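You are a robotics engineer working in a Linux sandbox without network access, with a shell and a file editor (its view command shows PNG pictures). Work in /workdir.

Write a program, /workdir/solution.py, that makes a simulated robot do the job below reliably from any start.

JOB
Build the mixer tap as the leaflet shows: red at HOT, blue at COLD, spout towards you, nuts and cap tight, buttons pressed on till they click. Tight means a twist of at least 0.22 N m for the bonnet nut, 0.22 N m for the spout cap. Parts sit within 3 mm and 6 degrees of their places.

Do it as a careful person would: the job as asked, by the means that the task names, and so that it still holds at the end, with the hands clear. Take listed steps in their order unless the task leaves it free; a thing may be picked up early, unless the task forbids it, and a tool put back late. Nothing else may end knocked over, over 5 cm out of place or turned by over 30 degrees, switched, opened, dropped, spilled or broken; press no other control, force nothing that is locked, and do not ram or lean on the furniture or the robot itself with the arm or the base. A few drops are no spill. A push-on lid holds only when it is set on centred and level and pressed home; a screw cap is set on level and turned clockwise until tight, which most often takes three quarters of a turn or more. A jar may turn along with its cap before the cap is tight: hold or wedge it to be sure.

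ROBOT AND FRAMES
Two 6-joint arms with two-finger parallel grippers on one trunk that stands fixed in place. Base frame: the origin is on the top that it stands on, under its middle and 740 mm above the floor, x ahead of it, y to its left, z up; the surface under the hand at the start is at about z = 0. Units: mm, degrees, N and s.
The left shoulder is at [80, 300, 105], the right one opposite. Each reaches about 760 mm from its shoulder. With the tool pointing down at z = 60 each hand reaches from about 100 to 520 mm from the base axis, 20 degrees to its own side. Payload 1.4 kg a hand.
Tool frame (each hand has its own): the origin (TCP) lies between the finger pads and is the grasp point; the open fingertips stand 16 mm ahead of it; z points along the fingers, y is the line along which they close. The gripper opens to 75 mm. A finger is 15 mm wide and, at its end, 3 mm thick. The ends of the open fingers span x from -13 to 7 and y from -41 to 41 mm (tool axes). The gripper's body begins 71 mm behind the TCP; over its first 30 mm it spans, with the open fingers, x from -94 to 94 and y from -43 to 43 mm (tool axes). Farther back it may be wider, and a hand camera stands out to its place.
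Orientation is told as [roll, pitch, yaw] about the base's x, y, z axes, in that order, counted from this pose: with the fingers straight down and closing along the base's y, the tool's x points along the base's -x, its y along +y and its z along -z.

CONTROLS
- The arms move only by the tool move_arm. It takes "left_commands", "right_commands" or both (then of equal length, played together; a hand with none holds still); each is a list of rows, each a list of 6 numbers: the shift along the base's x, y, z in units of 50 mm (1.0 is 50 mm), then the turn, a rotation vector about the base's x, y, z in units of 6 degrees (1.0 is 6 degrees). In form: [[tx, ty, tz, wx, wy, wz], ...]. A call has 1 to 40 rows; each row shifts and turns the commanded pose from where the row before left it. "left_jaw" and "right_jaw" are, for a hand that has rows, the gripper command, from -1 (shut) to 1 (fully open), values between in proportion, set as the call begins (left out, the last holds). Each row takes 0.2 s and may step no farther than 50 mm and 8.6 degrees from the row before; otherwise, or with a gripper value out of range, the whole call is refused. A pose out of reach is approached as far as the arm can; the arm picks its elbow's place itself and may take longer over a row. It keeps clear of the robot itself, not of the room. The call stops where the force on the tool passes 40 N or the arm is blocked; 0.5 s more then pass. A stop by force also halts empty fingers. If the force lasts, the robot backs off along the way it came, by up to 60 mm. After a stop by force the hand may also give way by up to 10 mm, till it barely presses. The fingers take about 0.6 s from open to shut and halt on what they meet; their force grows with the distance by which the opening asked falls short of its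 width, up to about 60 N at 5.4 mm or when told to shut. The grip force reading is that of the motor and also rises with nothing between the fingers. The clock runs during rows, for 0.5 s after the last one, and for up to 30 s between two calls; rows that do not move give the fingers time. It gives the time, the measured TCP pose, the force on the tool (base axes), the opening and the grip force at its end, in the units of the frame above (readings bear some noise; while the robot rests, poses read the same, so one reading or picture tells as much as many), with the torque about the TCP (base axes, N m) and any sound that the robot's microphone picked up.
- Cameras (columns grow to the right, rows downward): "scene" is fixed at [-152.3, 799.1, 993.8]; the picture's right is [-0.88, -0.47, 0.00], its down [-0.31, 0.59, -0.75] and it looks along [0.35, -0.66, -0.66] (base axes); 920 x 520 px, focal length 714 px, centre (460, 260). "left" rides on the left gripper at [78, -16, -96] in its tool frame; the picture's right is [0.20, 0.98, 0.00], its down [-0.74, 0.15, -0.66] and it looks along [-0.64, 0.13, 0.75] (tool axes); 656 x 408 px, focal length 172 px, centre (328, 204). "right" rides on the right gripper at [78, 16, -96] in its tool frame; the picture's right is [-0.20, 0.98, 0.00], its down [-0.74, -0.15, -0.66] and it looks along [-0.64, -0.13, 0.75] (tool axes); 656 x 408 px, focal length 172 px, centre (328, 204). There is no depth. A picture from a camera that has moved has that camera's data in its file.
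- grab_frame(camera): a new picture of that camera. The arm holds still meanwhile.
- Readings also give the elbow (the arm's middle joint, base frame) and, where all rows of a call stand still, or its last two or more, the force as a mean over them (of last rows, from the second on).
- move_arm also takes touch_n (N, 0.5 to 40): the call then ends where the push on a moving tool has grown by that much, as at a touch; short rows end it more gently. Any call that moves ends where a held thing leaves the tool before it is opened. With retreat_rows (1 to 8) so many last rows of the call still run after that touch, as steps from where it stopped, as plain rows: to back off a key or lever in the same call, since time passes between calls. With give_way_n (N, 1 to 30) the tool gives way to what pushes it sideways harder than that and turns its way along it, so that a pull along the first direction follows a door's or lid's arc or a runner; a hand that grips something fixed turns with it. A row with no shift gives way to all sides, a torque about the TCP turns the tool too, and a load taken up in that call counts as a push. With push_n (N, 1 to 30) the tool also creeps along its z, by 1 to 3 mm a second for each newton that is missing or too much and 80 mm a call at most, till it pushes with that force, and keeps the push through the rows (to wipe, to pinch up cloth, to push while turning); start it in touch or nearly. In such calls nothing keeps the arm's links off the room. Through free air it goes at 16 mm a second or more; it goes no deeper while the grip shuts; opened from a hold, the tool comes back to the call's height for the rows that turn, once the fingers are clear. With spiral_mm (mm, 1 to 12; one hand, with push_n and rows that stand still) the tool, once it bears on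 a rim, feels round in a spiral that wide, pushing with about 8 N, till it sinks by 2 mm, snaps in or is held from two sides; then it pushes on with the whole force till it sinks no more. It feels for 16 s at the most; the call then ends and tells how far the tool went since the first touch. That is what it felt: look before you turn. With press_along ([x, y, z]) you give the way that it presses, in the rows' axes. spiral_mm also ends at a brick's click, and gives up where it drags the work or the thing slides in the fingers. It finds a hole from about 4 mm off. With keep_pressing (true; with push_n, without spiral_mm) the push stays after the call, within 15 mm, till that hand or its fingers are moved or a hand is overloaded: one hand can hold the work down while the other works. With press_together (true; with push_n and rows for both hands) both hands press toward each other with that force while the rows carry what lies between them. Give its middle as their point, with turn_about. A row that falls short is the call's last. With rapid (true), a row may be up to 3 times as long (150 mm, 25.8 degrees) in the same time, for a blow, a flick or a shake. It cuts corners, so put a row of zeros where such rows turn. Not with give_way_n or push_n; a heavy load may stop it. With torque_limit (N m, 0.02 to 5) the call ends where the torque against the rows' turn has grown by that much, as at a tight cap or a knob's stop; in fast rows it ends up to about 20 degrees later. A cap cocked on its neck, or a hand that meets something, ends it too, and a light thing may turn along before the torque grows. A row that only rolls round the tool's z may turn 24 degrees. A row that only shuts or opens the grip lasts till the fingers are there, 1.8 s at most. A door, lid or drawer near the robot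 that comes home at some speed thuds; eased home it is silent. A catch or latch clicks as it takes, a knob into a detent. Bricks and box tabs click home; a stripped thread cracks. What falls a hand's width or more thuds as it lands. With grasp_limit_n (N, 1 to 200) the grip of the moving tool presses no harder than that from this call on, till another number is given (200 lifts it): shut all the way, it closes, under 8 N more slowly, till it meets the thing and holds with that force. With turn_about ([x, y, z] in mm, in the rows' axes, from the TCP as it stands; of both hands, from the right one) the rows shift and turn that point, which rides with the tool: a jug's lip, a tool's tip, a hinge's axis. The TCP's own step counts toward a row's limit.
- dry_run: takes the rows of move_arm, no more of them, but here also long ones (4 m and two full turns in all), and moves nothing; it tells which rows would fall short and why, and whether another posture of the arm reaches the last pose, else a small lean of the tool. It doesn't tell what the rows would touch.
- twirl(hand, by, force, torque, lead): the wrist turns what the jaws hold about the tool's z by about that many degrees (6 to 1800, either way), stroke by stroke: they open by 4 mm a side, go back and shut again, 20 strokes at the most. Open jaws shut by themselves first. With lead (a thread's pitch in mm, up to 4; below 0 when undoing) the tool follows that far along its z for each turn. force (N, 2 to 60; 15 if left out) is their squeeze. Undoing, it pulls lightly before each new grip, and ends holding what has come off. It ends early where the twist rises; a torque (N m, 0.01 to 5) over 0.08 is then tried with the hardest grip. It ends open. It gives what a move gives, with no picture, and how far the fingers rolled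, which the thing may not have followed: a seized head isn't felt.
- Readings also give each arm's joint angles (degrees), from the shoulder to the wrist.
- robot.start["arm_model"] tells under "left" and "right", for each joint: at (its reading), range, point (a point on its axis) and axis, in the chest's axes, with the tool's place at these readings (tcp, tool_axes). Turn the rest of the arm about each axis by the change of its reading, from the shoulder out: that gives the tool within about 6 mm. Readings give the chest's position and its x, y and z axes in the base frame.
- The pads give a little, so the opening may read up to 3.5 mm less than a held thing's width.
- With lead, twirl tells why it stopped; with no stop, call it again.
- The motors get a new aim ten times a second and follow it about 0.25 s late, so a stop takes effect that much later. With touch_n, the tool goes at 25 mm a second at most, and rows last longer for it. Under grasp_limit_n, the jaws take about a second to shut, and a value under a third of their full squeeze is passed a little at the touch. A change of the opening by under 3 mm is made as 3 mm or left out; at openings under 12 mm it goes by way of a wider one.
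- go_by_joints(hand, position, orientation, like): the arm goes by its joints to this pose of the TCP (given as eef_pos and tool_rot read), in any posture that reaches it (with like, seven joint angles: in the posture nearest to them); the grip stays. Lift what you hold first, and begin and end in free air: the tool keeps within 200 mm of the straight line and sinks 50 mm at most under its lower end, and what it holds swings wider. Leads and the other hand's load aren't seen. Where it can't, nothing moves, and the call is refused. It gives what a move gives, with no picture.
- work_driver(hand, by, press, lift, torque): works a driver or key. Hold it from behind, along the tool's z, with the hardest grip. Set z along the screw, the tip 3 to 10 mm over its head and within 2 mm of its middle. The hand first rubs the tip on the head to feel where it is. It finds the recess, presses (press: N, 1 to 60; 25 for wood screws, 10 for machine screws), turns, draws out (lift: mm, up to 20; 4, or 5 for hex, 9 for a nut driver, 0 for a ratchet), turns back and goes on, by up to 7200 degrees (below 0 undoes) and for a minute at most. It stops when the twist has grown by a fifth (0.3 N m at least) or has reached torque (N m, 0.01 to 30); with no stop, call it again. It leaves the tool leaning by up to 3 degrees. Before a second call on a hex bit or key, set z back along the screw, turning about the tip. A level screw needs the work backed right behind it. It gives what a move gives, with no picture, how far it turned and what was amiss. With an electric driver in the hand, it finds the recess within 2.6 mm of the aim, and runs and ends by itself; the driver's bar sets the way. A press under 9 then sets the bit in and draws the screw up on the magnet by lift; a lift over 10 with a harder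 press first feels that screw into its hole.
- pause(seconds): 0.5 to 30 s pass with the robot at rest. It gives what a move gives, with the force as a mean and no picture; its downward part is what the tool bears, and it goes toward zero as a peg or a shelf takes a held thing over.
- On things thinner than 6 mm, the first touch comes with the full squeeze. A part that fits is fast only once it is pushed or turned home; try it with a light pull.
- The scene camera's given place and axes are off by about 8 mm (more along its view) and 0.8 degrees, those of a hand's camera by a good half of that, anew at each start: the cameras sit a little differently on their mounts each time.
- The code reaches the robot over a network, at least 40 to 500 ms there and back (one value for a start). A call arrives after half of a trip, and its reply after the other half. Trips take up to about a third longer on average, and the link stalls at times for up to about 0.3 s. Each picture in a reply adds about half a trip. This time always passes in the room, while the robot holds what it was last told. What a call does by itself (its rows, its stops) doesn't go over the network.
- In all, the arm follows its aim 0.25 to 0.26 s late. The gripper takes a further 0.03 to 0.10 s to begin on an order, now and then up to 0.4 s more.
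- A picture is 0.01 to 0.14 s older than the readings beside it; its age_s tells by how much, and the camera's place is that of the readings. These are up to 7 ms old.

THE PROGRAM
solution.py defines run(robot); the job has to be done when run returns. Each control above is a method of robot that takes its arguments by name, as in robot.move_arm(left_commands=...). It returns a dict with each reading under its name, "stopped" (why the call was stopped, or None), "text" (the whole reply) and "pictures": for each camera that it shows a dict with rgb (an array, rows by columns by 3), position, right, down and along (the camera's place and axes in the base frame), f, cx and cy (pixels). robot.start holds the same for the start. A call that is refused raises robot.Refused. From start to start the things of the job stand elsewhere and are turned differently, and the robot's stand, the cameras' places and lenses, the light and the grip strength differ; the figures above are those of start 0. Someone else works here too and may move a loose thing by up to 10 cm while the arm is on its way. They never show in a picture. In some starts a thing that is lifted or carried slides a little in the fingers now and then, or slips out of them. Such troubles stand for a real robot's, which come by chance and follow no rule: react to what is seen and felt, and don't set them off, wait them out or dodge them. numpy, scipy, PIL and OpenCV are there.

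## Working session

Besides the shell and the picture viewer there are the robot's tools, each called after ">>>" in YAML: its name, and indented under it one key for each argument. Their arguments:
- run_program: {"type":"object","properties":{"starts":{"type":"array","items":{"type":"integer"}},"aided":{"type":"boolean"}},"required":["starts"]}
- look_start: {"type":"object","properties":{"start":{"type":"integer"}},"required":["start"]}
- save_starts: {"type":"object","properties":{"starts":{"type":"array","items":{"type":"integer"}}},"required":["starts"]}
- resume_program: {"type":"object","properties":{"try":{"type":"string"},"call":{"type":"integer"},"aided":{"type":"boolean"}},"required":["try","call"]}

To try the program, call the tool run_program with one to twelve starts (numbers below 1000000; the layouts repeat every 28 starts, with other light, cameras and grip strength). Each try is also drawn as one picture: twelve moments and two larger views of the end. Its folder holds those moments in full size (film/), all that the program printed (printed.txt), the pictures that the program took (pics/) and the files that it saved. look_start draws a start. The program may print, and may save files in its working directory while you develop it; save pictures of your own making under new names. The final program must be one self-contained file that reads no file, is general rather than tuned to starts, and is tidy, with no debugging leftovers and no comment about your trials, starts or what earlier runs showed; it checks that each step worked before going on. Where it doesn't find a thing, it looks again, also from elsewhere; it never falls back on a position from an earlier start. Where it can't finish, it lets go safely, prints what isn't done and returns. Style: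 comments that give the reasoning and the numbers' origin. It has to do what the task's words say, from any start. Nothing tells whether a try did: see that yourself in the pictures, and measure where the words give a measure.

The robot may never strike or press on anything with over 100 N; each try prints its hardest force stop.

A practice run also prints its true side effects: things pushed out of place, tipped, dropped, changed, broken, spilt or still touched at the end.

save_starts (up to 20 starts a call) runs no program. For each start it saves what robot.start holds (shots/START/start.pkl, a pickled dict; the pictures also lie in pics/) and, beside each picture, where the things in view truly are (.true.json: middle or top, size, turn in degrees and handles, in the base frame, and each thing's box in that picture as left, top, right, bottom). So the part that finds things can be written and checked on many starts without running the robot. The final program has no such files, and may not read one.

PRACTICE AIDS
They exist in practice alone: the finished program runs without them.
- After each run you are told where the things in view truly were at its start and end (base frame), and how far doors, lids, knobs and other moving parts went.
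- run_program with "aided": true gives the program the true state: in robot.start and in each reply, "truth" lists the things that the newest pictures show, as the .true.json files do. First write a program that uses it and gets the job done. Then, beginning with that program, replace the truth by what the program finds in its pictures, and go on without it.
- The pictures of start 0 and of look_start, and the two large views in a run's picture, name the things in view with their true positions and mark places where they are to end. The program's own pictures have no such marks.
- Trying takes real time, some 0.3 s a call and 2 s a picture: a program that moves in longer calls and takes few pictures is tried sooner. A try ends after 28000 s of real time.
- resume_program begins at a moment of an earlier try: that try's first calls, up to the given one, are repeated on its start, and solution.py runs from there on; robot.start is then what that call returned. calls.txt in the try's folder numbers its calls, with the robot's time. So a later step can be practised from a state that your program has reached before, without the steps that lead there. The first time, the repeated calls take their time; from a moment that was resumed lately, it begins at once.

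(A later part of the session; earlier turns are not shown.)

```bash
cd /workdir; cat src/60_job*
```

```text
# ---------------------------------------------------------------------------- the job

class Kind(NamedTuple):
    """How a kind of part is found, held and mounted; lengths in mm."""
    stands: float    # height of its foot as it is laid out
    width: float     # between the fingers
    tips: float      # height of the fingertips over its foot: low to hold it, high to let it in
    spare: float     # how much higher they may be if something is in the way
    lean: int        # degrees that the hand may lean and still push it home without tilting it
    gates: tuple     # heights of its foot at which it meets a post or a stem
    lowest: float = 0        # and at which the fingers can take it no farther
    headings: tuple = ROUND  # to try in the search


STEM_TOP = 113
KINDS = {  # in the order of the search: large and plain things first
    "base plate": Kind(14, 55, -3, 4.7, 40, (MIDDLE_TOP, SIDE_TOP), 34.5, LONG),
    "deck cover": Kind(0, 58, 4, 6, 40, (MIDDLE_TOP, SIDE_TOP), 0, LONG),
    "spout": Kind(8, 41, 4, 8, 35, (MIDDLE_TOP,), 0, POINTED),
    "bell cover": Kind(0, 51, 8, 10, 25, (STEM_TOP, 80)),
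    "tap knob": Kind(0, 43, 5, 10, 20, (STEM_TOP,)),
    "spout cap": Kind(0, 40, 3, 5, 20, (MIDDLE_TOP,), MIDDLE_TOP - 3),
    "bonnet nut": Kind(0, 39, 2.5, 6, 15, (STEM_TOP, STEM_TOP - 10, SIDE_TOP), SIDE_TOP - 3),
    "bearing ring": Kind(0, 41, 1.5, 3.3, 20, (MIDDLE_TOP,)),
    "hot cartridge": Kind(6, 10, 34, 12, 10, (SIDE_TOP,)),
    "cold cartridge": Kind(6, 10, 34, 12, 10, (SIDE_TOP,)),
    "diverter": Kind(6, 15, 16, 5, 10, (MIDDLE_TOP,), 95),
    "hot button": Kind(0, 20, 2.5, 4, 10, (STEM_TOP,)),
    "cold button": Kind(0, 20, 2.5, 4, 10, (STEM_TOP,)),
    "valve seat": Kind(0, 19, 5, 1.8, 10, (SIDE_TOP,), 70.2),
}
REVERSIBLE = ("valve seat", "bearing ring", "tap knob", "diverter")  # their two ends are alike
# How much higher than usual the fingers hold these to screw them on. A stroke of twirl ends up
# to 3 mm higher or lower; under a nut there is room, under the cap lies a ring that drags the spout.
SCREWED = {"bonnet nut": -4, "spout cap": 2}
THREAD = 2  # mm a turn

# The leaflet's steps: the part, its post and the height of its foot when it is home.
HOT, MIDDLE, COLD = PITCH, 0.0, -PITCH
LEAFLET = [("base plate", MIDDLE, BOARD), ("deck cover", MIDDLE, 35.2),
           ("valve seat", HOT, 38), ("valve seat", COLD, 38),
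           ("hot cartridge", HOT, 47.5), ("cold cartridge", COLD, 47.5),
           ("bonnet nut", HOT, 65.8), ("bonnet nut", COLD, 65.8),
           ("bell cover", HOT, 51), ("bell cover", COLD, 51),
           ("tap knob", HOT, 84.3), ("tap knob", COLD, 84.3),
           ("hot button", HOT, 108.5), ("cold button", COLD, 108.5),
           ("diverter", MIDDLE, 80), ("bearing ring", MIDDLE, 51), ("spout", MIDDLE, 59.3),
           ("bearing ring", MIDDLE, 91.7), ("spout cap", MIDDLE, 99)]

# Places (x, y, z), yaws and leans from which the hands' cameras cover the table, well above
# the tallest post; the last of each is where that hand waits while the other one works.
ROUNDS = {
    "right": [((330, -200, 155), 0, 5), ((330, -90, 155), 45, 8), ((400, -20, 150), 25, 25),
              ((220, -60, 150), 20, 0), ((190, -220, 150), 10, 0), ((210, -370, 150), -20, 0),
              ((340, -370, 150), -15, 5), ((450, -340, 150), -10, 20), ((430, -190, 155), 10, 20),
              ((230, -300, 160), 0, 3)],
    "left": [((540, 200, 120), -20, 35), ((470, 170, 140), -10, 20), ((330, 200, 140), 0, 5), ((300, 60, 140), -50, 10),
             ((200, 190, 140), -10, 0), ((210, 410, 165), 30, 3)],
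}


class Handle(NamedTuple):
    """A stretch of a part that the fingers can close on, in the part's frame."""
    tips: np.ndarray  # the point of its axis that the fingertips reach down to
    axes: np.ndarray  # z is that axis
    width: float
    spare: float


def usual_handle(part):
    kind = KINDS[part.name]
    return Handle(kind.tips * UP, np.eye(3), kind.width, kind.spare)


def handles(part):
    """Where a part can be taken as it lies now, to be put somewhere else."""
    usual = usual_handle(part)
    if part.name == "spout":  # the tube serves to roll it, and if the hub is hemmed in
        tube = [Handle(np.array([x, 0, 10.8 - 0.3 * x]), aligning(UP, np.array([1, 0, -0.3])), 18, 3)
                for x in (-60, -85)]
        return [usual] * int(slant(part.R) < 35) + tube
    if part.name in PLATES:
        return [usual._replace(tips=usual.tips + (0, y, 0)) for y in (0, 45, -45, 75, -75)]
    if slant(part.R) > 135:
        return [usual._replace(tips=(part.shape.top - min(6, 0.2 * part.shape.top)) * UP, axes=OVER)]
    return [usual]


class Hold(NamedTuple):
    """How the hand sits on a handle: its yaw about the axis and its lean from it, in degrees."""
    handle: Handle
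    yaw: float
    lean: float

    def axes(self):
        return self.handle.axes @ attitude(self.yaw, self.lean)

    def centre(self):
        """The pads' last 5 mm lie on the axis; a fingertip is 14 mm wide."""
        height = 5 * np.cos(self.lean * RAD) + 7 * abs(np.sin(self.lean * RAD))
        return self.handle.tips + height * self.handle.axes[:, 2]


class Plan(NamedTuple):
    cost: float
    take: Hold
    put: Hold
    tilt: float  # degrees by which the part is still tilted when it is let go


class Grasp:
    """The hand round a part that has the pose p, R, opened wider than the part by the gape."""

    def __init__(self, arm, part, p, R, hold, obstacles, gape=10):
        self.hold, self.opening, self.R = hold, min(75, hold.handle.width + gape), R @ hold.axes()
        self.p = p + R @ hold.centre() - 11 * self.R[:, 2]
        self.up = unit(UP - self.R[2, 1] * self.R[:, 1])  # the steepest way out, along the pads
        # The fingertips stay 1 mm above what is under them, the rest 3 degrees off the table.
        cloud = hand_cloud(arm.side, self.opening)
        points = cloud @ self.R.T + self.p
        low = -(points[:, 2] + 0.06 * cloud[:, 2]).min()
        self.lift = max(0, obstacles.lifts(points)[0] + 1.6, low) / self.up[2]
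        self.p = self.p + min(self.lift, 12) * self.up
        self.room = obstacles.clearance(cloud @ self.R.T + self.p)
        along = abs(self.up @ R @ hold.handle.axes[:, 2])
        self.fits = (self.room >= 0 and self.lift * along < hold.handle.spare
                     and self.lift ** 2 * (1 - along ** 2) < 4.7 ** 2)  # the pads still cover the axis
        top = max(part.shape.summit(p, R), (p + R @ hold.centre())[2] + hold.handle.width / 2 * (along < 0.7))
        # At full speed the hand comes no nearer than 8 mm to the part and 5 mm to anything else.
        clear = obstacles.lifts(cloud @ self.R.T + self.p)[2]
        self.hover = max(top + 8 - (self.p + 16 * self.R[:, 2])[2], clear * (clear < WALL)) / self.up[2]

    def pose(self, up=0.0):
        return self.p + up * self.up, self.R


class Job:
    def __init__(self, robot):
        self.scene = Scene()
        self.right, self.left = (Arm(robot, self.scene, name) for name in ("right", "left"))
        self.body = self.scene.add("body", SHAPES["body"], swell=0)
        self.body.loose = False
        self.parts = [self.scene.add(name, SHAPES[name]) for name, _, _ in LEAFLET]
        self.spout = next(part for part in self.parts if part.name == "spout")
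        self.steps = list(LEAFLET)  # those that are still to do
        self.ground = None

    # ------------------------------------------------------------------------ looking round

    def standing(self, but=None):
        return [thing for thing in self.scene.known() if thing.hand is None and thing is not but]

    def obstacles(self, but=None, apart_from=None):
        return Obstacles(relief(self.standing(but), self.ground, apart_from))

    def around(self, part, handle):
        """What the hand has to keep clear of as it takes a part; at the spout's hub, the tube counts."""
        return self.obstacles(None, part.p) if part is self.spout and not handle.tips[0] else self.obstacles(part)

    def survey(self):
        scene, views = self.scene, []
        for arm in (self.right, self.left):
            arm.go(arm.line(np.r_[arm.p[:2] - (15, 0), 150], attitude(0, 8), 30), rest=0)
            for place, yaw, lean in ROUNDS[arm.name]:
                arm.go(arm.line(np.array(place, float), attitude(yaw, lean), 35), rest=3)
                views.append(arm.look())
                if self.body.p is None:
                    self.find_body(views[-1])
            if self.body.p is None:
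                raise Trouble("the tap's body is not to be seen")
        scene.pin(self.body)
        for _ in range(2):  # each part that is found places the cameras better for the rest
            self.review(views)
            search = Search(scene, views)
            for name in KINDS:
                for part in self.parts:
                    if part.name == name and part.p is None:
                        self.find(part, search)
            scene.props = [Thing("prop", PROPS[part.name], part.p, part.R)
                           for part in self.standing() if part.name in PROPS]
        for part in self.parts:
            if part.p is None:
                self.glimpse(part, views)
            part.laid = None if part.p is None else (part.p, part.R)
        self.ground, self.right.wall = furniture(search, self.standing() + scene.props)

    def review(self, views):
        """Fits the scene to earlier pictures once more."""
        for view in views:
            self.scene.absorb(view)
        for arm in (self.right, self.left):
            arm.note(arm.reply)

    def find_body(self, view):
        """The red and the blue label tell roughly where the body is; its edges do the rest."""
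        headings = [turn(angle * UP) for angle in range(-45, 46, 3)]
        found = Search(self.scene, [view]).by_colour(self.body.shape, 0, headings, 1.0)
        if found and found[0][0] > 0.6:
            self.scene.put(self.body, *found[0][1:], (25, 25, 0, 0, 0, 6))
            self.scene.absorb(view)

    def find(self, part, search):
        """Looks for a part that stands as it was laid out."""
        kind = KINDS[part.name]
        attitudes = [turn(angle * UP) for angle in kind.headings]
        found = search.candidates(part.shape, kind.stands, attitudes, relief(self.standing()) < kind.stands + 3)
        found = [guess for guess in found if guess[0] > 0.45 and guess[1] > 0.33]
        if found:
            self.scene.put(part, *max(found, key=lambda guess: guess[0] * guess[1] ** 2)[2:], (2, 2, 0.2, 0, 0, 1))

    def glimpse(self, part, views):
        """Looks for a part that stands on the table in each picture by itself, and tells whether it
        is there: far from the known things the cameras are placed too badly to agree."""
        kind = KINDS[part.name]
        if kind.stands or kind.headings != ROUND:
            return False
        free = cv2.dilate(relief(self.standing() + self.scene.props, self.ground), disc(20)) == 0
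        for place, _ in part.tried:  # a hand has been there in vain
            free &= np.linalg.norm(GRID - place[:2], axis=2) > 30
        found = [guess for view in views
                 for guess in Search(self.scene, [view]).candidates(part.shape, 0, [np.eye(3)], free)
                 if guess[0] > 0.55 and guess[1] > 0.48]
        if found:
            self.scene.put(part, *max(found, key=lambda guess: guess[0] * guess[1] ** 2)[2:], (10, 10, 0.2, 0, 0, 1))
            self.review(sorted(views, key=lambda view: np.linalg.norm(view.eye - part.p)))
        return bool(found)

    def seek(self, part):
        """Looks for a part in any pose: round where it was lost, then all over the table."""
        part.sought, views = True, []
        everywhere = [(arm, np.array(place, float), yaw, lean) for arm in (self.right, self.left)
                      for place, yaw, lean in ROUNDS[arm.name]]

        def search(stops, near, within):
            views.extend(filter(None, (self.view_from(*stop) for stop in stops)))
            if not views:
                return 0, None, None
            return Search(self.scene, views).fallen(part.shape, tumbles(KINDS[part.name].headings), near,
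                                                    within, relief(self.standing(), self.ground))

        for stops, within in ((self.three_sides(part.last_place, 150), 130), (everywhere, 700)):
            score, p, R = search(stops, part.last_place, within)
            if 0.3 < score < 0.7:  # clutter scores up to 0.45, a clear view of the part over 0.7
                score, p, R = search(self.three_sides(p + R @ part.shape.cloud.mean(0), 105), p, 50)
            if score < 0.55 and self.glimpse(part, views):
                return
            if score > 0.45:
                if part.name in REVERSIBLE and slant(R) > 90:
                    p, R = p + part.shape.top * R[:, 2], R @ OVER
                if abs(R[2, 2]) > 0.99 and p[2] + part.shape.lowest(R) < 3 and part is not self.spout:
                    R = aligning(R[:, 2], np.sign(R[2, 2]) * UP) @ R  # flat on the table
                    self.scene.put(part, np.r_[p[:2], -part.shape.lowest(R)], R, (2, 2, 0.2, 0, 0, 1))
                else:
                    self.scene.put(part, p, R, (1.5, 1.5, 1.5, 4, 4, 4))
                part.missed = np.linalg.norm(p - part.last_place) < 8
                return self.review(views)

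    def three_sides(self, near, height):
        """Viewpoints round a place, for the nearer hand."""
        arm = self.right if near[1] < 30 else self.left
        base = arm.chain.points[0] * (1, 1, 0)
        out = (near - base) * (1, 1, 0)
        above = base + np.clip(np.linalg.norm(out) - 20, 170, 460) * unit(out) + height * UP
        return [(arm, above, arm.bearing(near) + yaw, 5) for yaw in (70, 0, -70)]

    def view_from(self, arm, place, yaw, lean):
        """A picture from a place, or None. If it must, the hand leans farther outwards, or
        keeps higher or nearer to the middle of the table."""
        inwards, obstacles, failed = unit(((300, -150 * arm.side, 0) - place) * (1, 1, 0)), self.obstacles(), []
        for shift, height, more in product((0, 40, 80), (place[2], 150), (0, 8, 16, 24, 32)):
            p = np.r_[(place + shift * inwards)[:2], height]
            R = turn(-more * turn(arm.bearing(p) * UP)[:, 1]) @ attitude(yaw, lean)
            if arm.reaches(p, R, 1) and obstacles.clearance(hand_cloud(arm.side, 75) @ R.T + p) >= 5:
                try:
                    self.travel(arm, p, R, 75)
                    return arm.look()
                except Trouble as trouble:
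                    failed.append(trouble)
                if len(failed) == 3:
                    break
        print(f"No picture from {place.round()}.", *failed[:1])
        return None

    def watch(self, arm):
        """Takes a picture, and gives up the place of any loose part that it should show well but doesn't."""
        view = arm.look()
        gone = [thing for thing, marks in view.sight.items()
< truncated lines 290-482 >
...lted = R @ hold.axes() @ held.axes().T
        rim = part.shape.lowest(R) - part.shape.lowest(tilted)

        def pose(z):
            return self.over(arm, held, p + (rim + z) * UP, tilted)

        self.travel(arm, *pose(12))
        arm.look()
        arm.settle(*pose(6), within=1.5, tries=2)
        arm.touch(*pose(-2), 6)
        spread = (3, 3, 0.2, 0, 0, 1) if abs(R[2, 2]) > 0.996 else (3, 3, 1, 4, 4, 4)
        self.let_go(arm, np.r_[part.pose()[0][:2], p[2]], R, spread)
        self.confirm(arm, part)

    def move_aside(self, part, shun=None):
        """Moves a part to a clear spot, righting it as far as that goes; tells whether a hand could."""
        for (spot, R, *limits), handle in product(self.places(part, shun), handles(part)):
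            plans = [(self.plan(arm, part, handle, spot, R, 15, *limits), arm) for arm in (self.left, self.right)]
            plans = [(plan, arm) for plan, arm in plans if plan]
            if plans:
                plan, arm = min(plans, key=lambda pair: pair[0].cost)
                turned = max(slant(part.R), slant(R)) > 30
                self.take(arm, part, plan.take)
                self.set_down(arm, spot, R, plan.put, plan.tilt)
                if turned:  # it may have rolled, or its ends may have been mistaken for each other
                    part.lose()
                    self.seek(part)
                if part.p is None:
                    raise Trouble(f"the {part.name} has got away")
                return True
        return False

    def relay(self, part):
        """Moves a part to where the right hand can take it well, or else what hems it in."""
        def apart(other):
            ours, theirs = (thing.shape.cloud[::3] @ thing.R.T + thing.p for thing in (part, other))
            return np.linalg.norm(ours[:, None, :2] - theirs[:, :2], axis=2).min()

        others = sorted((other for other in self.standing(part) if other.loose and apart(other) < 50), key=apart)
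        if self.move_aside(part):
            return
        if not any(self.move_aside(other, part.p) for other in others) or slant(part.R) > 3:
            part.lose()  # it may have leant on the other; anyway a new look may show it otherwise
            raise Trouble(f"neither hand could take the {part.name} as it lay")

    # ------------------------------------------------------------------------ mounting

    def insert(self, axis, home, hold):
        """Threads the part in the right hand on to its post and takes it as far down as it can."""
        arm, part = self.right, self.right.load
        kind, clicks, aim = KINDS[part.name], arm.clicks, axis

        def pose(z):
            return self.over(arm, hold, aim + z * UP, self.body.R)

        def foot():
            return part.pose()[0] - aim

        def align(z):
            for _ in range(3):
                if np.linalg.norm(foot()[:2]) < 0.5 and foot()[2] < z + 4:
                    break
                arm.settle(*pose(z), within=0.4, tries=2)
                arm.look()

        def arrived(gate, end):
            arm.look()
            return arm.clicks > clicks or foot()[2] < end + min(4, (gate - end) / 2)

        part.tried.append((axis, heading(pose(0)[1])))
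        # The first look is from high enough for a part that has slid down on the way.
        self.travel(arm, *pose(kind.gates[0] + (17 if arm.reaches(*pose(kind.gates[0] + 17), 1) else 9)))
        arm.look()
        borne = home > kind.lowest or part.name in SCREWED
        higher = (((0, 0, 11) - part.p) @ part.R - hold.centre())[2]  # than the fingers were to hold it
        depth = max(home, kind.lowest - (not borne) * higher)
        for gate, end in zip(kind.gates, [gate + 4 for gate in kind.gates[1:]] + [depth]):
            # Where something bears the part at the end, aim past it: the arm gives by 3 N a mm.
            beyond, aim = 4 * (end == depth and borne), axis.copy()
            for _ in range(4):
                align(gate + 3)
                arm.touch(*pose(end - beyond), 10)
                if arrived(gate, end):
                    break
                drift = foot()[:2]
                if part.name != "valve seat" or foot()[2] > gate - 1:
                    arm.push(10, 3, spiral_mm=3)
                    if arrived(gate, end):
                        break
                aim[:2] = axis[:2] - np.clip(0.7 * drift, -2, 2)  # the soft arm will drift that way again
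                arm.go(arm.line(*pose(gate + 4), 6))
                arm.look()
            else:
                arm.go(arm.line(*pose(kind.gates[0] + 9), 6))
                raise Trouble(f"the {part.name} does not go down its post")

    def place(self, part, axis, home):
        """Takes a part and leaves it on its post."""
        kind, arm = KINDS[part.name], self.right
        depth = max(home, kind.lowest)

        def direct():
            return self.plan(arm, part, usual_handle(part), axis + depth * UP, self.body.R,
                             kind.gates[0] + 9 - depth, kind.lean)

        plan = direct()
        if not self.spout.loose and self.covered(part) < 90 and (plan is None or plan.cost > 30):
            self.swivel(45 * np.sign((part.p - axis) @ self.body.R[:, 1]), within=6)
            plan = direct()
        for _ in range(4):
            if plan is None:
                self.relay(part)
                plan = direct()
        if plan is None:
            raise Trouble(f"the hand finds no way to mount the {part.name}")
        self.take(arm, part, plan.take)
        self.insert(axis, home, plan.put)
        rests = part.pose()[0][2] if part.name in SCREWED else home
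        part.loose = False
        self.let_go(arm, axis + rests * UP, self.body.R, (0.5, 0.5, 1.5, 0.7, 0.7, 1.5 * (kind.headings != ROUND)))
        if part.name != "valve seat":  # that drops out of sight; the cartridge's height will tell
            self.confirm(arm, part)

    def stroke(self, part, axis, hold, by, **options):
        """Turns a threaded part with one stroke of the wrist; the hand drifts with each, so it
        is centred first. Tells whether the twist stopped it."""
        arm = self.right
        grasp = Grasp(arm, part, axis + part.p[2] * UP, np.eye(3), hold, self.obstacles(part), 20)
        arm.settle(*grasp.pose(SCREWED[part.name]), within=0.8)
        reply = arm.call("twirl", hand=arm.name, by=by, lead=np.sign(by) * THREAD, **options)
        arm.lose_step()
        if arm.opening < grasp.opening - 8:
            arm.send([], rest=4, opening=grasp.opening)
        return "torque asked" in reply["text"]

    def tighten(self, part, axis, home):
        """Turns until the twist passes 0.35 N m twice running: 0.22 and a margin for the friction."""
        arm, tight = self.right, 0
        part.R = np.eye(3)
        holds = [Hold(usual_handle(part), yaw, 0) for yaw in (60, 30, 45, 75, 90)]
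        best = self.best_grasp(arm, part, part.p, part.R, holds, self.obstacles(part))
        hold = best[1].hold if best else holds[0]
        self.approach(arm, part, hold)
        for _ in range(18):  # the threads take some ten strokes
            tight = (tight + 1) * self.stroke(part, axis, hold, 110, force=25, torque=0.35)
            self.scene.put(part, axis + max(home, part.p[2] - 0.5 * (not tight)) * UP, np.eye(3),
                           (0.5, 0.5, 1, 0.5, 0.5, 0))
            arm.look()
            if tight == 2:
                return self.withdraw(arm, part)
        raise Trouble(f"the {part.name} does not get tight")

    def slacken(self, part, axis):
        part.R, hold = np.eye(3), Hold(usual_handle(part), -50, 0)
        self.approach(self.right, part, hold)
        self.stroke(part, axis, hold, -110, force=60)
        self.withdraw(self.right, part)

    def press(self, part, clicks):
        """Presses a button home with the shut fingertips, harder if it hasn't clicked."""
        arm = self.right
        R = attitude(heading(arm.R), 5)

        def pose(z):
            return part.p + z * UP - 16 * R[:, 2], R

        self.travel(arm, *pose(22))
        arm.send([], rest=5, opening=0, grasp_limit_n=15)
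        for force in (20, 30):
            arm.look()
            arm.settle(*pose(15))
            arm.touch(*pose(7), 4)
            arm.push(force, 8)
            arm.go(arm.line(*pose(24), 5))
            if arm.clicks > clicks:
                break
        else:
            print(f"The {part.name} was pressed with {force} N, but no click was heard.")
        arm.send([], rest=4, opening=50)
        self.confirm(arm, part)

    def over_tube(self, angle, up):
        """The tool's pose over the spout at an angle; at up = 0 the tips are 5 mm under the tube's middle."""
        yaw = heading(self.body.R) + angle
        return self.spout.p + turn(yaw * UP) @ (-110, 0, 58 + up), attitude(yaw)

    def spout_angle(self):
        """Looks along the mounted spout: degrees by which it is turned anticlockwise from the front."""
        self.travel(self.right, *self.over_tube(self.spout_turn(), 27), 40)
        self.confirm(self.right, self.spout)
        return self.spout_turn()

    def spout_turn(self):
        return wrapped(heading(self.spout.R) - heading(self.body.R))

    def swivel(self, goal, within):
        """Turns the mounted spout to an angle, its tube loosely between the fingers."""
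        arm, spout = self.right, self.spout
        for lag in (0.7, 1.5, 2.5, 2.5):  # the fingers' play, and more if the soft arm falls short
            begin = self.spout_angle()
            if abs(begin - goal) < within:
                return
            end = goal + lag * np.sign(goal - begin)
            arm.settle(*self.over_tube(begin, 27), within=2)
            arm.go(arm.line(*self.over_tube(begin, 0), 8))
            arm.send([], rest=5, opening=19.5)
            arm.go([self.over_tube(angle, 0) for angle in np.linspace(begin, end, int(abs(end - begin) / 3) + 3)[1:]])
            arm.settle(*self.over_tube(end, 0))
            spout.R = turn((goal - begin) * UP) @ spout.R
            arm.send([], rest=4, opening=40)
            arm.rise(27)
        raise Trouble("the spout does not turn")

    def clamp_spout(self, cap, axis, home):
        """Tightens the cap. That drags the spout clockwise by 2 to 3 degrees and then locks it,
        so the spout is set off the other way first."""
        ahead = 2.5
        for _ in range(3):
            self.swivel(ahead, within=1.3)
            self.tighten(cap, axis, home)
            angle = self.spout_angle()
            if abs(angle) < 4.3:  # 6 are allowed, and the pictures tell it to one
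                return
            self.slacken(cap, axis)
            ahead = np.clip(ahead - angle / 3, 0, 4)
        self.tighten(cap, axis, home)
        print(f"The spout may be {angle:.0f} degrees off the front.")

    def mount(self, part, post, home):
        axis, clicks = self.body.p + self.body.R @ (0, post, 0), self.right.clicks
        if part.loose and np.linalg.norm(part.p - axis - home * UP) < 2.5 and slant(part.R) < 6:
            part.loose = False  # it was lost from sight, but has found its place
        if part.loose:
            self.place(part, axis, home)
        if "button" in part.name:
            self.press(part, clicks)
        if part.name == "bonnet nut":
            self.tighten(part, axis, home)
        if part.name == "spout cap":
            self.clamp_spout(part, axis, home)
        if abs(part.p[2] - home) > 2.5:
            print(f"The {part.name} sits {part.p[2] - home:.1f} mm too high.")

    def recover(self):
        """Empties both hands after a trouble. A part goes back where it was, unless that is a
        tight holder or it had fallen on to something."""
        for arm in (self.right, self.left):
            if arm.load:
                part, (p, R, hold) = arm.load, arm.taken_from
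                kind = KINDS[part.name]
                if kind.headings == ROUND and (2 < slant(R) < 60 or p[2] + part.shape.lowest(R) > 2):
                    flat = upright(R) if slant(R) < 60 else R
                    spot, holds = self.relay_spot(part, flat), [hold._replace(yaw=yaw) for yaw in YAWS]
                    best = spot is not None and self.best_grasp(arm, part, spot, flat, holds, self.obstacles(), 15)
                    if best:
                        p, R, hold = spot, flat, best[1].hold
                self.set_down(arm, p, R, hold)
            elif arm.finger_force > 10:  # after a slip they may have shut on something else
                arm.send([], rest=4, opening=arm.opening + 12)

    def do(self, part, post, home):
        for _ in range(10):
            try:
                self.recover()
                for other in [part] + self.parts:
                    if other.p is None and (other is part or not other.sought):
                        self.seek(other)
                    if part.p is None:
                        break
                else:
                    return self.mount(part, post, home)
            except Trouble as trouble:
                print(f"Trouble: {trouble}.")
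            if part.p is None and part.sought:
                raise Trouble(f"the {part.name} is nowhere to be seen")
        raise Trouble(f"the {part.name} could not be mounted")

    def covered(self, part):
        """How near a part lies to the line of the mounted spout; less is more in its way."""
        hub = self.body.p
        return np.inf if part.p is None else distance(part.p[None], hub, hub + self.body.R @ (-160, 0, 0))

    def build(self):
        self.survey()
        while self.steps:
            name, post, home = self.steps[0]
            # Of two like parts, the one that the spout would cover goes first.
            self.do(min((part for part in self.parts if part.name == name and part.loose), key=self.covered), post, home)
            self.steps.pop(0)

    def lower(self, arm):
        """Leaves a part on whatever is under it, if it could not be set down properly."""
        if arm.load:
            arm.touch(arm.p * (1, 1, 0), arm.R, 5)
            arm.load = None
            arm.send([], rest=4, opening=min(75, arm.opening + 12))
            arm.rise(40)

    def finish(self):
        """Empties the hands and takes them clear, as far as that goes."""
        for action in (self.recover, partial(self.lower, self.right), partial(self.lower, self.left),
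                       partial(self.park, self.right), partial(self.park, self.left)):
            try:
                action()
            except Trouble as trouble:
                print(f"Trouble: {trouble}.")


def run(robot):
    job = Job(robot)
    try:
        job.build()
    except Exception as trouble:  # whatever it is, the hands still have to let go
        print(f"Giving up: {trouble}.")
    job.finish()
    if job.steps:
        print("Not done:", ", ".join(name for name, _, _ in job.steps) + ".")
    else:
        print("The tap is built.")
```

```bash
cd /workdir; sed -n 286,486p src/60_job*
```

```text
    def watch(self, arm):
        """Takes a picture, and gives up the place of any loose part that it should show well but doesn't."""
        view = arm.look()
        gone = [thing for thing, marks in view.sight.items()
                if thing.loose and not thing.missed and thing.hand is None and thing.support < 0.27
                and len(marks) > 20 and np.linalg.norm(thing.p - view.eye) < 300 and view.inside(thing.middle(), 50)]
        for thing in gone:
            thing.lose()
        if gone:
            raise Trouble(f"the {gone[0].name} is not where it was")
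        return view

    def confirm(self, arm, part):
        view = self.watch(arm)
        if part is self.spout and not part.loose and part in view.sight:
            self.scene.swing(part, view)
        if (part.support or 0) < 0.35:
            part.lose()
            raise Trouble(f"the {part.name} is not where it should be")

    # ------------------------------------------------------------------------ planning

    @staticmethod
    def best_grasp(arm, part, p, R, holds, obstacles, rise=None):
        """The cost of the best of some holds on a part at p, R, coming from above, and its grasp."""
        options = []
        for hold in holds:
            tool = R @ hold.axes()
            aside = abs(wrapped(heading(tool) - arm.bearing(p + R @ hold.centre())))
            if aside > 112 or tool[2, 2] > -0.45:
                continue
            grasp = Grasp(arm, part, p, R, hold, obstacles)
            failures = sum(np.linalg.norm((p - place)[:2]) < 15 and abs(wrapped(heading(tool) - failed)) < 20
                           for place, failed in part.tried)
            if grasp.fits and failures < 4:
                cost = 60 / (grasp.room + 1.5) + aside / 20 + 20 * abs(tool[2, 1]) + 2 * grasp.lift + 5 * failures ** 2
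                options.append((cost, grasp))
        for cost, grasp in sorted(options, key=lambda option: option[0]):
            poses = [grasp.pose(rise or grasp.hover), grasp.pose()]
            if all(arm.reaches(*pose, 3, grasp.opening) for pose in poses) and arm.may_visit(poses):
                return cost, grasp
        return None

    def plan(self, arm, part, handle, p, R, rise, most, slack=0):
        """The cheapest way for a hand that leans at most so far from a handle's axis to take a
        part and set it down at the pose p, R, coming from so many mm above. The part may stay
        tilted by the slack."""
        here, there, best = self.around(part, handle), self.obstacles(part, p if p[2] > BOARD - 1 else None), None
        choices = {ROUND: [(YAWS, YAWS)],
                   LONG: [([by], [by + end]) for by in (90, -90) for end in (0, 180)],
                   POINTED: [([by], [by]) for by in (YAWS if handle.tips[0] else range(-40, 41, 10))]}
        slopes = np.array([slant(axes @ handle.axes) for axes in (part.R, R)])

        def effort(lean):
            """The nearer to straight down the hand points, the better."""
            return np.abs(abs(lean) - slopes).sum() / 4

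        for lean in sorted(range(-most, most + 1, 5), key=effort):
            if best and best.cost < effort(lean) + 7:
                break
            tilt = np.clip(lean - np.sign(lean) * slopes[1], -slack, slack)
            for takes, puts in choices[KINDS[part.name].headings]:
                take = self.best_grasp(arm, part, part.p, part.R, [Hold(handle, yaw, lean) for yaw in takes], here)
                if take:
                    held = handle._replace(spare=min(handle.spare, max(4.7, take[1].lift + 1)))
                    put = self.best_grasp(arm, part, p, R, [Hold(held, yaw, lean - tilt) for yaw in puts], there, rise)
                    if put and (best is None or take[0] + put[0] + effort(lean) < best.cost):
                        best = Plan(take[0] + put[0] + effort(lean), take[1].hold, put[1].hold, tilt)
        return best

    def relay_spot(self, part, R, shun=None):
        """A clear spot on the table between the two arms for a part with the axes R, or None."""
        free = (relief(self.standing(part), self.ground) == 0) & (GRID[..., 0] > ROBOT_FRONT)
        room = np.minimum(cv2.distanceTransform(np.uint8(free), cv2.DIST_L2, 5) * CELL, 35)
        cloud = part.shape.cloud @ R.T
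        footprint = np.zeros((201, 201), np.uint8)
        cv2.fillConvexPoly(footprint, cv2.convexHull((cloud[:, 1::-1] / CELL + 100.5).astype(np.int32)), 1)
        room = cv2.erode(room, footprint)
        merit = room - 0.2 * np.linalg.norm(GRID + cloud[:, :2].mean(0) - (240, 0), axis=2) - 999 * (room < 5)
        if shun is not None:
            merit -= 999 * (np.linalg.norm(GRID - shun[:2], axis=2) < 110)
        if merit.max() > -999:
            return np.r_[GRID[np.unravel_index(merit.argmax(), merit.shape)], -part.shape.lowest(R)]
        return None

    def rests(self, part):
        """The attitudes to leave a part in, the best first, each with the limits for plan().

        The hand rights a toppled part by leaning one way as it takes it and the other way as it
        sets it down. That turns it by a right angle at most and works only for some ways of lying,
        so it may be laid such a way first."""
        if part is self.spout:  # off its cradle it stands on its nozzle, 11 degrees nose down
            standing = [turn(way * UP) @ turn([0, -11, 0]) for way in (0, 40, -40, 80, -80)]
            lying = [turn(way * UP) @ turn([0, -3.5, 0]) @ turn([roll, 0, 0])
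                     for way in (0, 60, -60, 120, 180) for roll in (90, -90) if slant(part.R) > 120]
            return [(R, 110, 0) for R in standing + lying + [turn(way * UP) @ part.R for way in (40, -60, 0)]]
        if part.name in PLATES:
            return [(turn(way * UP), 45, 0) for way in range(0, 180, 15)]
        if slant(part.R) < 30:
            return [(upright(part.R), 55, 0)]
        lying = [aligning(UP, turn(way * UP)[:, 0]) for way in (240, 0, 120, 45, 60, 180, 300)]
        radius = part.shape.cloud[:, 0].max()
        if slant(part.R) > 135:  # on its side it rocks back if its middle leans by some 2 mm
            return [(R, 60, 1.1 / radius / RAD) for R in lying] + [(OVER, 55, 0)]
        tipping = np.arctan2(radius, part.shape.top / 2) / RAD
        return [(upright(part.R), 75, 0.45 * tipping)] + [(R, 120, 0) for R in lying]

    def places(self, part, shun):
        """The poses to leave a part in, the best first, each with the limits for plan()."""
        places = ((self.relay_spot(part, R, shun), R, *limits) for R, *limits in self.rests(part))
        places = [place for place in places if place[0] is not None]
        if part.name in PLATES:  # few spots are large enough, and most are beyond the right hand's reach
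            places.sort(key=lambda place: np.linalg.norm(place[0] - self.right.chain.points[0]))
            if (part.laid and shun is None and np.linalg.norm(part.p - part.laid[0]) > 8
                    and gap(part.shape, *part.laid, relief(self.standing(part))) > -2):
                places.insert(0, (*part.laid, 45, 0))
        return places

    # ------------------------------------------------------------------------ taking

    def travel(self, arm, p, R, opening=None):
        self.park(self.left if arm is self.right else self.right)
        arm.go(arm.route(p, R, self.obstacles(), opening), opening=opening)

    def park(self, arm):
        place, yaw, lean = ROUNDS[arm.name][-1]
        if np.linalg.norm(arm.p - place) > 25:
            arm.go(arm.route(np.array(place, float), attitude(yaw, lean), self.obstacles()))

    def approach(self, arm, part, hold):
        """Brings the open fingers down round a part, steering by the pictures."""
        around = self.around(part, hold.handle)

        def grasp():
            return Grasp(arm, part, part.p, part.R, hold, around, gape)

        for gape in (22, 16, 10):
            if grasp().fits and grasp().room >= 5:
                break
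        part.tried.append((part.p, heading(grasp().R)))
        top = grasp().hover
        self.travel(arm, *grasp().pose(top), grasp().opening)
        self.confirm(arm, part)
        arm.settle(*grasp().pose(top), within=gape / 4 - 1, tries=2)
        arm.go(arm.line(*grasp().pose(2.5), 10 if grasp().room >= 5 else 6))
        self.confirm(arm, part)
        arm.settle(*grasp().pose(), within=0.8)

    def take(self, arm, part, hold):
        self.approach(arm, part, hold)
        opening, handle = arm.opening, hold.handle
        arm.send([], rest=5, opening=0, grasp_limit_n=200 if part is self.spout or handle.tips[1] else 40)
        if abs(arm.opening + 1.5 - handle.width) > 4:  # the pads give by about 1.5 mm
            arm.send([], rest=4, opening=opening)
            part.lose()
            raise Trouble(f"the fingers did not close on the {part.name}")
        # The pads centre the handle and square it to themselves.
        centre, R = (part.p + part.R @ hold.centre() - arm.p) @ arm.R, arm.R.T @ part.R
        axis = R @ handle.axes[:, 2]
        R = aligning(axis, axis * (1, 0, 1)) @ R
        if part.name in PLATES:
            R = aligning(R[:, 0], np.array([0, np.sign(R[1, 0]), 0])) @ R
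        arm.load, arm.gripped, arm.taken_from = part, arm.opening, (part.p, part.R, hold)
        self.scene.hand_over(part, centre * (1, 0, 1) - R @ hold.centre(), R, arm)
        arm.rise(15, rest=1)
        arm.look()
        part.firm = max(part.support or 0, 0.5)

    @staticmethod
    def over(arm, hold, p, R):
        """The tool's pose that brings the part it holds to the pose p, R."""
        part, tool = arm.load, R @ hold.axes()
        tool = aligning(tool @ part.R[:, 2], R[:, 2]) @ tool
        if KINDS[part.name].headings != ROUND:
            off = heading((tool @ part.R).T @ R)
            tool = turn(wrapped(2 * off) / 2 * R[:, 2]) @ tool
        return p - tool @ part.p, tool

    def let_go(self, arm, p, R, spread):
        """Opens the fingers and takes them off the part, which comes to rest at p with the slant of R."""
        part, arm.load = arm.load, None
        held = part.pose()[1]
        self.scene.put(part, p, aligning(held[:, 2], R[:, 2]) @ held, spread)
        arm.send([], rest=4, opening=min(75, arm.gripped + 11.5))
        self.withdraw(arm, part)

    @staticmethod
    def withdraw(arm, part):
        """Draws the open fingers up along their pads till they are clear of a part."""
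        up = unit(UP - arm.R[2, 1] * arm.R[:, 1])
        height = max(8, part.shape.summit(part.p, part.R) + 10 - (arm.p + 16 * arm.R[:, 2])[2])
        arm.go(arm.line(arm.p + height / up[2] * up, arm.R, min(10, height / 2.5)))

    def set_down(self, arm, p, R, hold, tilt=0):
        """Leaves the held part at the pose p, R; from a tilt it rocks there by itself."""
        part, held = arm.load, hold._replace(lean=hold.lean + tilt)
        tilted = R @ hold.axes() @ held.axes().T
        rim = part.shape.lowest(R) - part.shape.lowest(tilted)

        def pose(z):
            return self.over(arm, held, p + (rim + z) * UP, tilted)
```

```bash
cd /workdir; cat src/50_arm* src/40_room*
```

```text
# ---------------------------------------------------------------------------- moving

@lru_cache(None)
def hand_cloud(side, opening):
    """Points all over the hand; a finger's slanted back touches things sooner than it seems to."""
    camera = Solid([(x, side * y, z) for x in (60, 98) for y in (2, 34) for z in (-125, -78)])
    back = [(-13, 0, 13), (-13, 2, 13), (-85, 0, -54), (-85, 25, -54), (-45, 0, -54), (-45, 20, -54)]
    backs = [Solid([(x, sign * (opening / 2 + out), z) for x, out, z in back]) for sign in (1, -1)]
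    return np.vstack([hand_shape(side, opening).cloud, camera.surface(10), *(solid.surface() for solid in backs)])


def row(pose, next_pose):
    """The row of move_arm that leads from one pose to the next."""
    return np.r_[(next_pose[0] - pose[0]) / 50, turn_of(next_pose[1] @ pose[1].T) / 6]


class Arm(Model):
    """Moves the tool to true poses: the model turns them into the readings to aim for."""
    # Degrees by which friction leaves each joint short of its aim.
    FRICTION = np.array([0.1, 0.1, 0.1, 0.4, 0.5, 0.45])
    # dry_run objects where the hand comes this near to the shoulder's axis or to the upper arm's.
    SHOULDER, UPPER_ARM = 49, 22

    def __init__(self, robot, scene, name):
        super().__init__(scene, robot.start, name)
        self.robot, self.scene = robot, scene
        self.order = self.read  # the pose last commanded; rows are steps from it
        self.in_step = False    # whether that is known exactly: a stop leaves it anywhere near
        self.load = self.gripped = self.taken_from = None
        self.clicks = 0
        self.reply = robot.start
        self.wall = -np.inf     # y of the wall on the right, once it has been seen

    def bearing(self, p):
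        x, y, _ = p - self.chain.points[0]
        return np.arctan2(y, x) / RAD

    def joints_for(self, p, R, margin):
        """The joint readings at which the tool truly has this pose; None if out of reach."""
        tilt, shift = self.stand()
        bearing = self.bearing(p)
        # The left arm's joints are the mirror image of the right one's.
        seed = np.array([self.side * bearing, 20, 75, 65, 90, self.side * wrapped(bearing - heading(R))])
        q, reached = self.chain.inverse(tilt.T @ (p - shift), tilt.T @ R, seed)
        q = q - self.bent(q - self.bent(q)[0])[0]
        return q if reached and self.chain.margin(q) > margin and q[2] > 15 else None

    def reaches(self, p, R, margin, opening=75):
        """Whether a pose is so many degrees within the joints' ranges, with the hand off the
        robot and the arm off the wall."""
        q = self.joints_for(p, R, margin)
        # The elbow is straight at 14 degrees; near that, the soft arm steers badly.
        if q is None or q[2] < 35 + 5 * margin:
            return False
        at, tool, axes, (base, shoulder, elbow, pitch, yaw, _) = self.chain.forward(q)
        points = hand_cloud(self.side, opening) @ tool.T + at
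        # The joints' housings reach 55 mm from their axes; the yaw motor sticks out by 58 mm.
        rightmost = min(elbow[1] - 55, pitch[1] - 55, (yaw - 22 * self.side * axes[4])[1] - 36)
        return (rightmost + self.errors[self.SHIFT][1] > self.wall + 10 + margin
                # The other arm's base stands at y = 300 on its side, and its hand waits there.
                and np.linalg.norm((p - base * (1, -1, 1))[:2]) > 190 and (self.side * points[:, 1]).max() < 215
                and distance(points, shoulder * (1, 1, 0), shoulder) > self.SHOULDER + margin / 3
                and distance(points, shoulder, elbow) > self.UPPER_ARM)

    def allowed(self, poses, lead_in=()):
        """Whether the arm's own control would let it pass these poses. Asked only near its base
        and the trunk, where reaches() is not exact."""
        if all(np.linalg.norm((p - self.chain.points[0])[:2]) > 190 and p[0] > ROBOT_FRONT + 40 for p, _ in poses):
            return True
        if any(self.joints_for(*pose, margin=-2) is None for pose in poses):
            return False
        lead_in = [pose for pose in lead_in if self.joints_for(*pose, margin=0) is not None]
        orders = [self.order] + self.orders(lead_in + poses[::-(len(poses) // 40 + 1)][::-1])
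        rows = [step.tolist() for step in map(row, orders, orders[1:])]
        try:
            text = self.robot.dry_run(**{self.name + "_commands": rows})["text"]
        except self.robot.Refused:  # too long a way to be judged
            return True
        return all(int(number) <= len(lead_in) for number in re.findall(r"row (\d+)", text))

    def may_visit(self, poses):
        """The same for poses that are come at from open space, with 3 mm to spare."""
        foot, (p, R) = self.chain.points[0] * (1, 1, 0), poses[0]
        out = unit((p - foot) * (1, 1, 0))
        lead_in = (foot + 260 * out + 100 * UP, attitude(self.bearing(p))), (p + 60 * out, R)
        return self.allowed([(p - 3 * out, R) for p, R in poses], lead_in)

    def call(self, control, **arguments):
        try:
            self.reply = getattr(self.robot, control)(**arguments)
        except self.robot.Refused as refusal:
            raise Trouble(f"{control} was refused ({refusal})") from refusal
        self.note(self.reply)
        self.listen(self.reply)
        return self.reply

    def listen(self, reply):
        sounds = [line for line in reply["text"].splitlines() if "heard" in line]
        self.clicks += any("snap" in line or "click" in line for line in sounds)

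    def lose_step(self):
        self.order, self.in_step = self.read, False

    def send(self, poses, rest=2, opening=None, **options):
        """Commands a list of poses, one a row, then rests for some rows; tells what stopped it."""
        rows, poses = [], [self.order] + poses
        for step in map(row, poses, poses[1:]):
            count = int(max(np.linalg.norm(step[:3]), np.linalg.norm(step[3:]) * 6 / 8.4) / 0.98) + 1
            rows += [(step / count).tolist()] * count
        rows += [[0.0] * 6] * rest
        if opening is not None:
            options[self.name + "_jaw"] = float(np.clip(opening / 37.5 - 1, -1, 1))
        for first in range(0, len(rows), 40):
            reply = self.call("move_arm", **{self.name + "_commands": rows[first:first + 40]}, **options)
            stopped = reply["stopped"] or ("out of reach" if "out of reach" in reply["text"] else None)
            if self.load and ("left the tool" in reply["text"] or self.opening < self.gripped / 2):
                part, self.load = self.load, None
                part.lose()
                self.lose_step()
                raise Trouble(f"the {part.name} slipped out of the fingers")
            if stopped:
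                self.lose_step()
                return stopped
        self.order = poses[-1]
        return None

    def orders(self, poses):
        """What to command for some true poses, leading each joint by its friction."""
        last, orders = self.q, []
        for p, R in poses:
            q = self.joints_for(p, R, margin=-2)
            if q is None:
                raise Trouble(f"the {self.name} hand cannot reach {p.round()}")
            if np.abs(q - last).max() > 1e-6 or not orders:
                lead = self.FRICTION * np.tanh((q - last) / 0.15)
            ordered = np.clip(q + lead, *(self.chain.limits + (0.3, -0.3)).T)
            orders.append(self.chain.forward(ordered)[:2])
            last = q
        return orders

    def follow(self, poses, rest=2, **options):
        return self.send(self.orders(poses), rest, **options)

    def go(self, poses, **options):
        """Follows poses through free air; where the arm ends up then tells what was commanded."""
        stopped = self.follow(poses, **options)
        if stopped:
            raise Trouble(f"the {self.name} hand was stopped on its way ({stopped})")
        missed = self.q - self.joints_for(*poses[-1], margin=-9)
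        ordered = self.chain.inverse(*self.order, self.q)[0]
        self.order = self.chain.forward(ordered + missed * (0.3 if self.in_step else 0.9))[:2]
        self.in_step = True

    def rise(self, height, rest=2):
        self.go(self.line(self.p + height * UP, self.R, min(10, height / 2.5)), rest=rest)

    def touch(self, p, R, force):
        """Goes slowly towards a pose until the push on the tool has grown by so many N."""
        step = min(5, np.linalg.norm(p - self.p) / 4 + 0.5)
        return self.follow(self.line(p, R, step), touch_n=force) is not None

    def push(self, force, rows, **options):
        """Presses straight down; the arm's own control then decides what is commanded."""
        self.send([], rest=rows, push_n=force, press_along=[0, 0, -1], **options)
        self.lose_step()

    def settle(self, p, R, within=0.5, tries=3):
        """Corrects the pose until the fingertips are near enough to it."""
        for _ in range(tries):
            off = self.p - p + 12 * (self.R - R)[:, 2]
            if np.linalg.norm(off * (1, 1, 0.6)) < within:
                break
            self.go(self.line(p, R, 15))

    def line(self, p, R, step, start=None):
        """Poses on the straight way to a pose, step mm or a quarter as many degrees apart."""
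        p0, R0 = start or (self.p, self.R)
        spin = turn_of(R @ R0.T)
        count = int(max(np.linalg.norm(p - p0), 4 * np.linalg.norm(spin)) / step) + 1
        return [(p0 + (p - p0) * k / count, turn(spin * k / count) @ R0) for k in range(1, count + 1)]

    def route(self, p, R, obstacles, opening=None):
        """Up, across above the obstacles, and down to a pose. If need be, the way bows out
        towards the middle of the table, and the hand does its turning there."""
        opening = min(75, 2 * np.ceil(max(self.opening, opening or 0) / 2))
        yaws = [self.bearing(at) + wrapped(heading(axes) - self.bearing(at))
                for at, axes in ((self.p, self.R), (p, R))]
        first, last = turn(-yaws[0] * UP) @ self.R, turn(-yaws[1] * UP) @ R
        spin = turn_of(last @ first.T)
        length = max(np.linalg.norm((p - self.p)[:2]), 4 * abs(yaws[1] - yaws[0]), 4 * np.linalg.norm(spin))
        inwards = ((290, -150 * self.side, 0) - (p + self.p) / 2) * (1, 1, 0)
        # At least 45 mm up, over any part that was moved unnoticed; at 90, over the shoulder.
        for bow, (begin, end), floor in product((0, 40, 90), ((0, 1), (0, 0.6), (0.4, 1), (0.3, 0.7)), (45, 90)):
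            shares = np.linspace(0, 1, int((length + 2 * bow) / (end - begin) / 14) + 2)[:, None]
            places = self.p + (p - self.p) * shares + bow * np.sin(np.pi * shares) * unit(inwards)
            levels = [turn((yaws[0] + (yaws[1] - yaws[0]) * s) * UP) @ turn(spin * s) @ first
                      for s in np.interp(shares[:, 0], (begin, end), (0, 1))]
            poses = self.crossing(places, levels, floor, obstacles, opening)
            if poses:
                # A pose that is given twice lets the lagging arm catch up at a corner.
                up = self.line(np.r_[self.p[:2], poses[0][0][2]], poses[0][1], 25)
                way = up + up[-1:] + poses[2:-1:2] + poses[-1:] * 2 + self.line(p, R, 20, poses[-1])
                if self.allowed(way):
                    return way
        raise Trouble(f"the {self.name} hand finds no way to {p.round()}")

    def crossing(self, places, levels, floor, obstacles, opening):
        """Lifts poses clear of the obstacles, or gives None. Where the wrist cannot point down
        at that height, the hand leans outwards."""
        cloud = hand_cloud(self.side, opening)
        if self.load:
            load = self.load.shape.cloud @ self.load.R.T + self.load.p
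            cloud = np.vstack([cloud, load, load + (0, 0, 6)])  # it may slide down
        bearings = [turn(self.bearing(at) * UP) for at in places]
        apart = np.abs(np.subtract.outer(*[np.arange(len(places))] * 2))
        leans = np.zeros(len(places))
        for _ in range(14):
            axes = [turn(-lean * way[:, 1]) @ level for way, level, lean in zip(bearings, levels, leans)]
            needs, kept = [], []
            for at, tool in zip(places, axes):
                points = cloud @ tool.T + at
                lifts = [lift for lift in obstacles.lifts(points) if lift < WALL]
                needs.append(at[2] + max([floor - points[:, 2].min(), *lifts]))
                kept.append(len(lifts))
            if min(kept) < max(1, min(3, kept[0], kept[-1])) and min(kept[1:]) < 3:
                return None
            needs = cv2.dilate(np.array(needs), np.ones((5, 1))).ravel()
            needs[0], needs[-1] = max(needs[0], places[0, 2]), max(needs[-1], places[-1, 2])
            tops = np.minimum(np.maximum.accumulate(needs), np.maximum.accumulate(needs[::-1])[::-1])
            poses = [(np.r_[at[:2], top], tool) for at, top, tool in zip(places, tops, axes)]
            short = np.array([self.joints_for(*pose, margin=0.5) is None for pose in poses])
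            if not short.any():
                return poses if all(self.reaches(*pose, 0, opening) for pose in poses[2:-2]) else None
            leans = np.max(leans + 4 * short - 3 * apart, 1)
        return None

    def look(self):
        reply = self.robot.grab_frame(camera=self.name)
        self.listen(reply)
        view = View(self, reply["pictures"][self.name])
        nudge = 0.4 * (view.tcp - self.read[0])  # each reading has its own noise, so only in part
        self.bias, self.read = self.bias + nudge, (self.read[0] + nudge, self.read[1])
        self.scene.absorb(view)
        return view


# ---------------------------------------------------------------------------- obstacles

WALL = 200  # what asks for a higher lift than this is a wall


def outline(points):
    """The cells' polygon under some points, as OpenCV draws it with four fraction bits."""
    return cv2.convexHull(((points[:, :2] - CORNER) / CELL * 16)[:, ::-1].round().astype(np.int32))


def disc(radius):
    cells = np.arange(-int(radius / CELL), int(radius / CELL) + 1) * CELL
    return (np.hypot(*np.meshgrid(cells, cells)) <= radius + 0.5).astype(np.uint8)


def relief(things, ground=None, apart_from=None):
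    """The height of the things' tops over each cell, but for solids near an upright axis."""
    heights = np.zeros(GRID.shape[:2], np.float32) if ground is None else ground.copy()
    for thing, solid in ((thing, solid) for thing in things for solid in thing.shape.solids):
        corners = solid.corners @ thing.R.T + thing.p
        if apart_from is None or np.linalg.norm(corners[:, :2] - apart_from[:2], axis=1).max() > 33:
            cells = cv2.fillConvexPoly(np.zeros(heights.shape, np.uint8), outline(corners), 1, shift=4) > 0
            top = corners[:, 2].max()
            if thing.name in PLATES and 3 < slant(thing.R) < 60:  # it leans on something
                top = thing.p[2] + (thing.shape.top - (GRID[cells] - thing.p[:2]) @ thing.R[:2, 2]) / thing.R[2, 2]
            heights[cells] = np.maximum(heights[cells], top)
    return heights


def under(heights, points):
    """The values of a map (or of several) under some points."""
    cells = np.clip(((points[..., :2] - CORNER) / CELL).round().astype(int), 0, (len(XS) - 1, len(YS) - 1))
    return heights[..., cells[..., 0], cells[..., 1]]


def gap(shape, p, R, heights):
    """How far a shape with the pose p, R floats above a relief."""
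    points = shape.cloud @ R.T + p
    return (points[:, 2] - under(heights, points)).min()


def furniture(search, things):
    """Heights of all that is not a part, wherever no picture shows the table's wood, and the
    y of the wall on the right."""
    looks = list(search.looks("wood", at_height(GRID, 0)))
    seen = sum(weight > 0.03 for _, weight in looks)
    wood = np.max([share * (weight > 0.03) for share, weight in looks], 0) > 0.4
    wood = cv2.morphologyEx(wood.astype(np.uint8), cv2.MORPH_CLOSE, disc(3)) > 0
    parts = cv2.dilate(relief(things), disc(14)) > 0
    other = cv2.morphologyEx((~wood & ~parts & (seen > 0)).astype(np.uint8), cv2.MORPH_OPEN, disc(5))
    heights = 40 * other.astype(np.float32)  # the pads and plates that lie about are lower
    # Walls stand 10 mm beyond the table's right and back edges.
    right = YS[np.argmax(wood[(XS > 130) & (XS < 480)].mean(0) > 0.4)]
    back = XS[::-1][np.argmax(wood[::-1, (YS > 130) & (YS < 330)].mean(1) > 0.4)]
    heights[(GRID[..., 0] > back) | (GRID[..., 1] < right)] = 0
    heights[(GRID[..., 0] > back + 10) | (GRID[..., 1] < right - 10)] = 900
    # The leaflet covers the table from its foot to the back, and leans back by 0.64 mm a mm.
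    covered = ~wood[(XS > back - 90) & (XS < back - 30)]
    span = cv2.morphologyEx((covered.mean(0) > 0.8).astype(np.uint8), cv2.MORPH_OPEN, np.ones((80, 1)))
    span = (span.ravel() > 0) & (YS > right) & (YS < 250)
    if span.any():
        foot = XS[::-1][np.argmax(wood[::-1, span].mean(1) > 0.5)]
        slope = np.clip(8 + (XS - foot) / 0.64, 0, 270) * (XS > foot)
        heights[:, span] = np.maximum(heights[:, span] * (XS <= foot)[:, None], slope[:, None])
    for y in (300, -300):  # the arms' own bases; Arm.reaches keeps clear of what is higher
        heights[np.linalg.norm(GRID - (60, y), axis=2) < 42] = 60
    return relief(search.scene.props, heights), right - 10


class Obstacles:
    """A height map, grown by several margins, that clouds of points are tried against."""
    MARGINS = (0, 2, 5, 9, 15)

    def __init__(self, heights):
        self.heights = heights
        grown = [cv2.dilate(heights, disc(margin)) for margin in self.MARGINS]
        self.grown = np.array([h + margin * 0.7 * (h > 0) for h, margin in zip(grown, self.MARGINS)])

    def lifts(self, points):
        """For each margin: how far the points would have to rise to keep it."""
        return (under(self.grown, points) - points[:, 2]).max(1)

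    def clearance(self, points):
        """The widest margin that the points keep, or -1 if they touch something."""
        return max([-1] + [m for m, lift in zip(self.MARGINS, self.lifts(points)) if lift <= 0])
```

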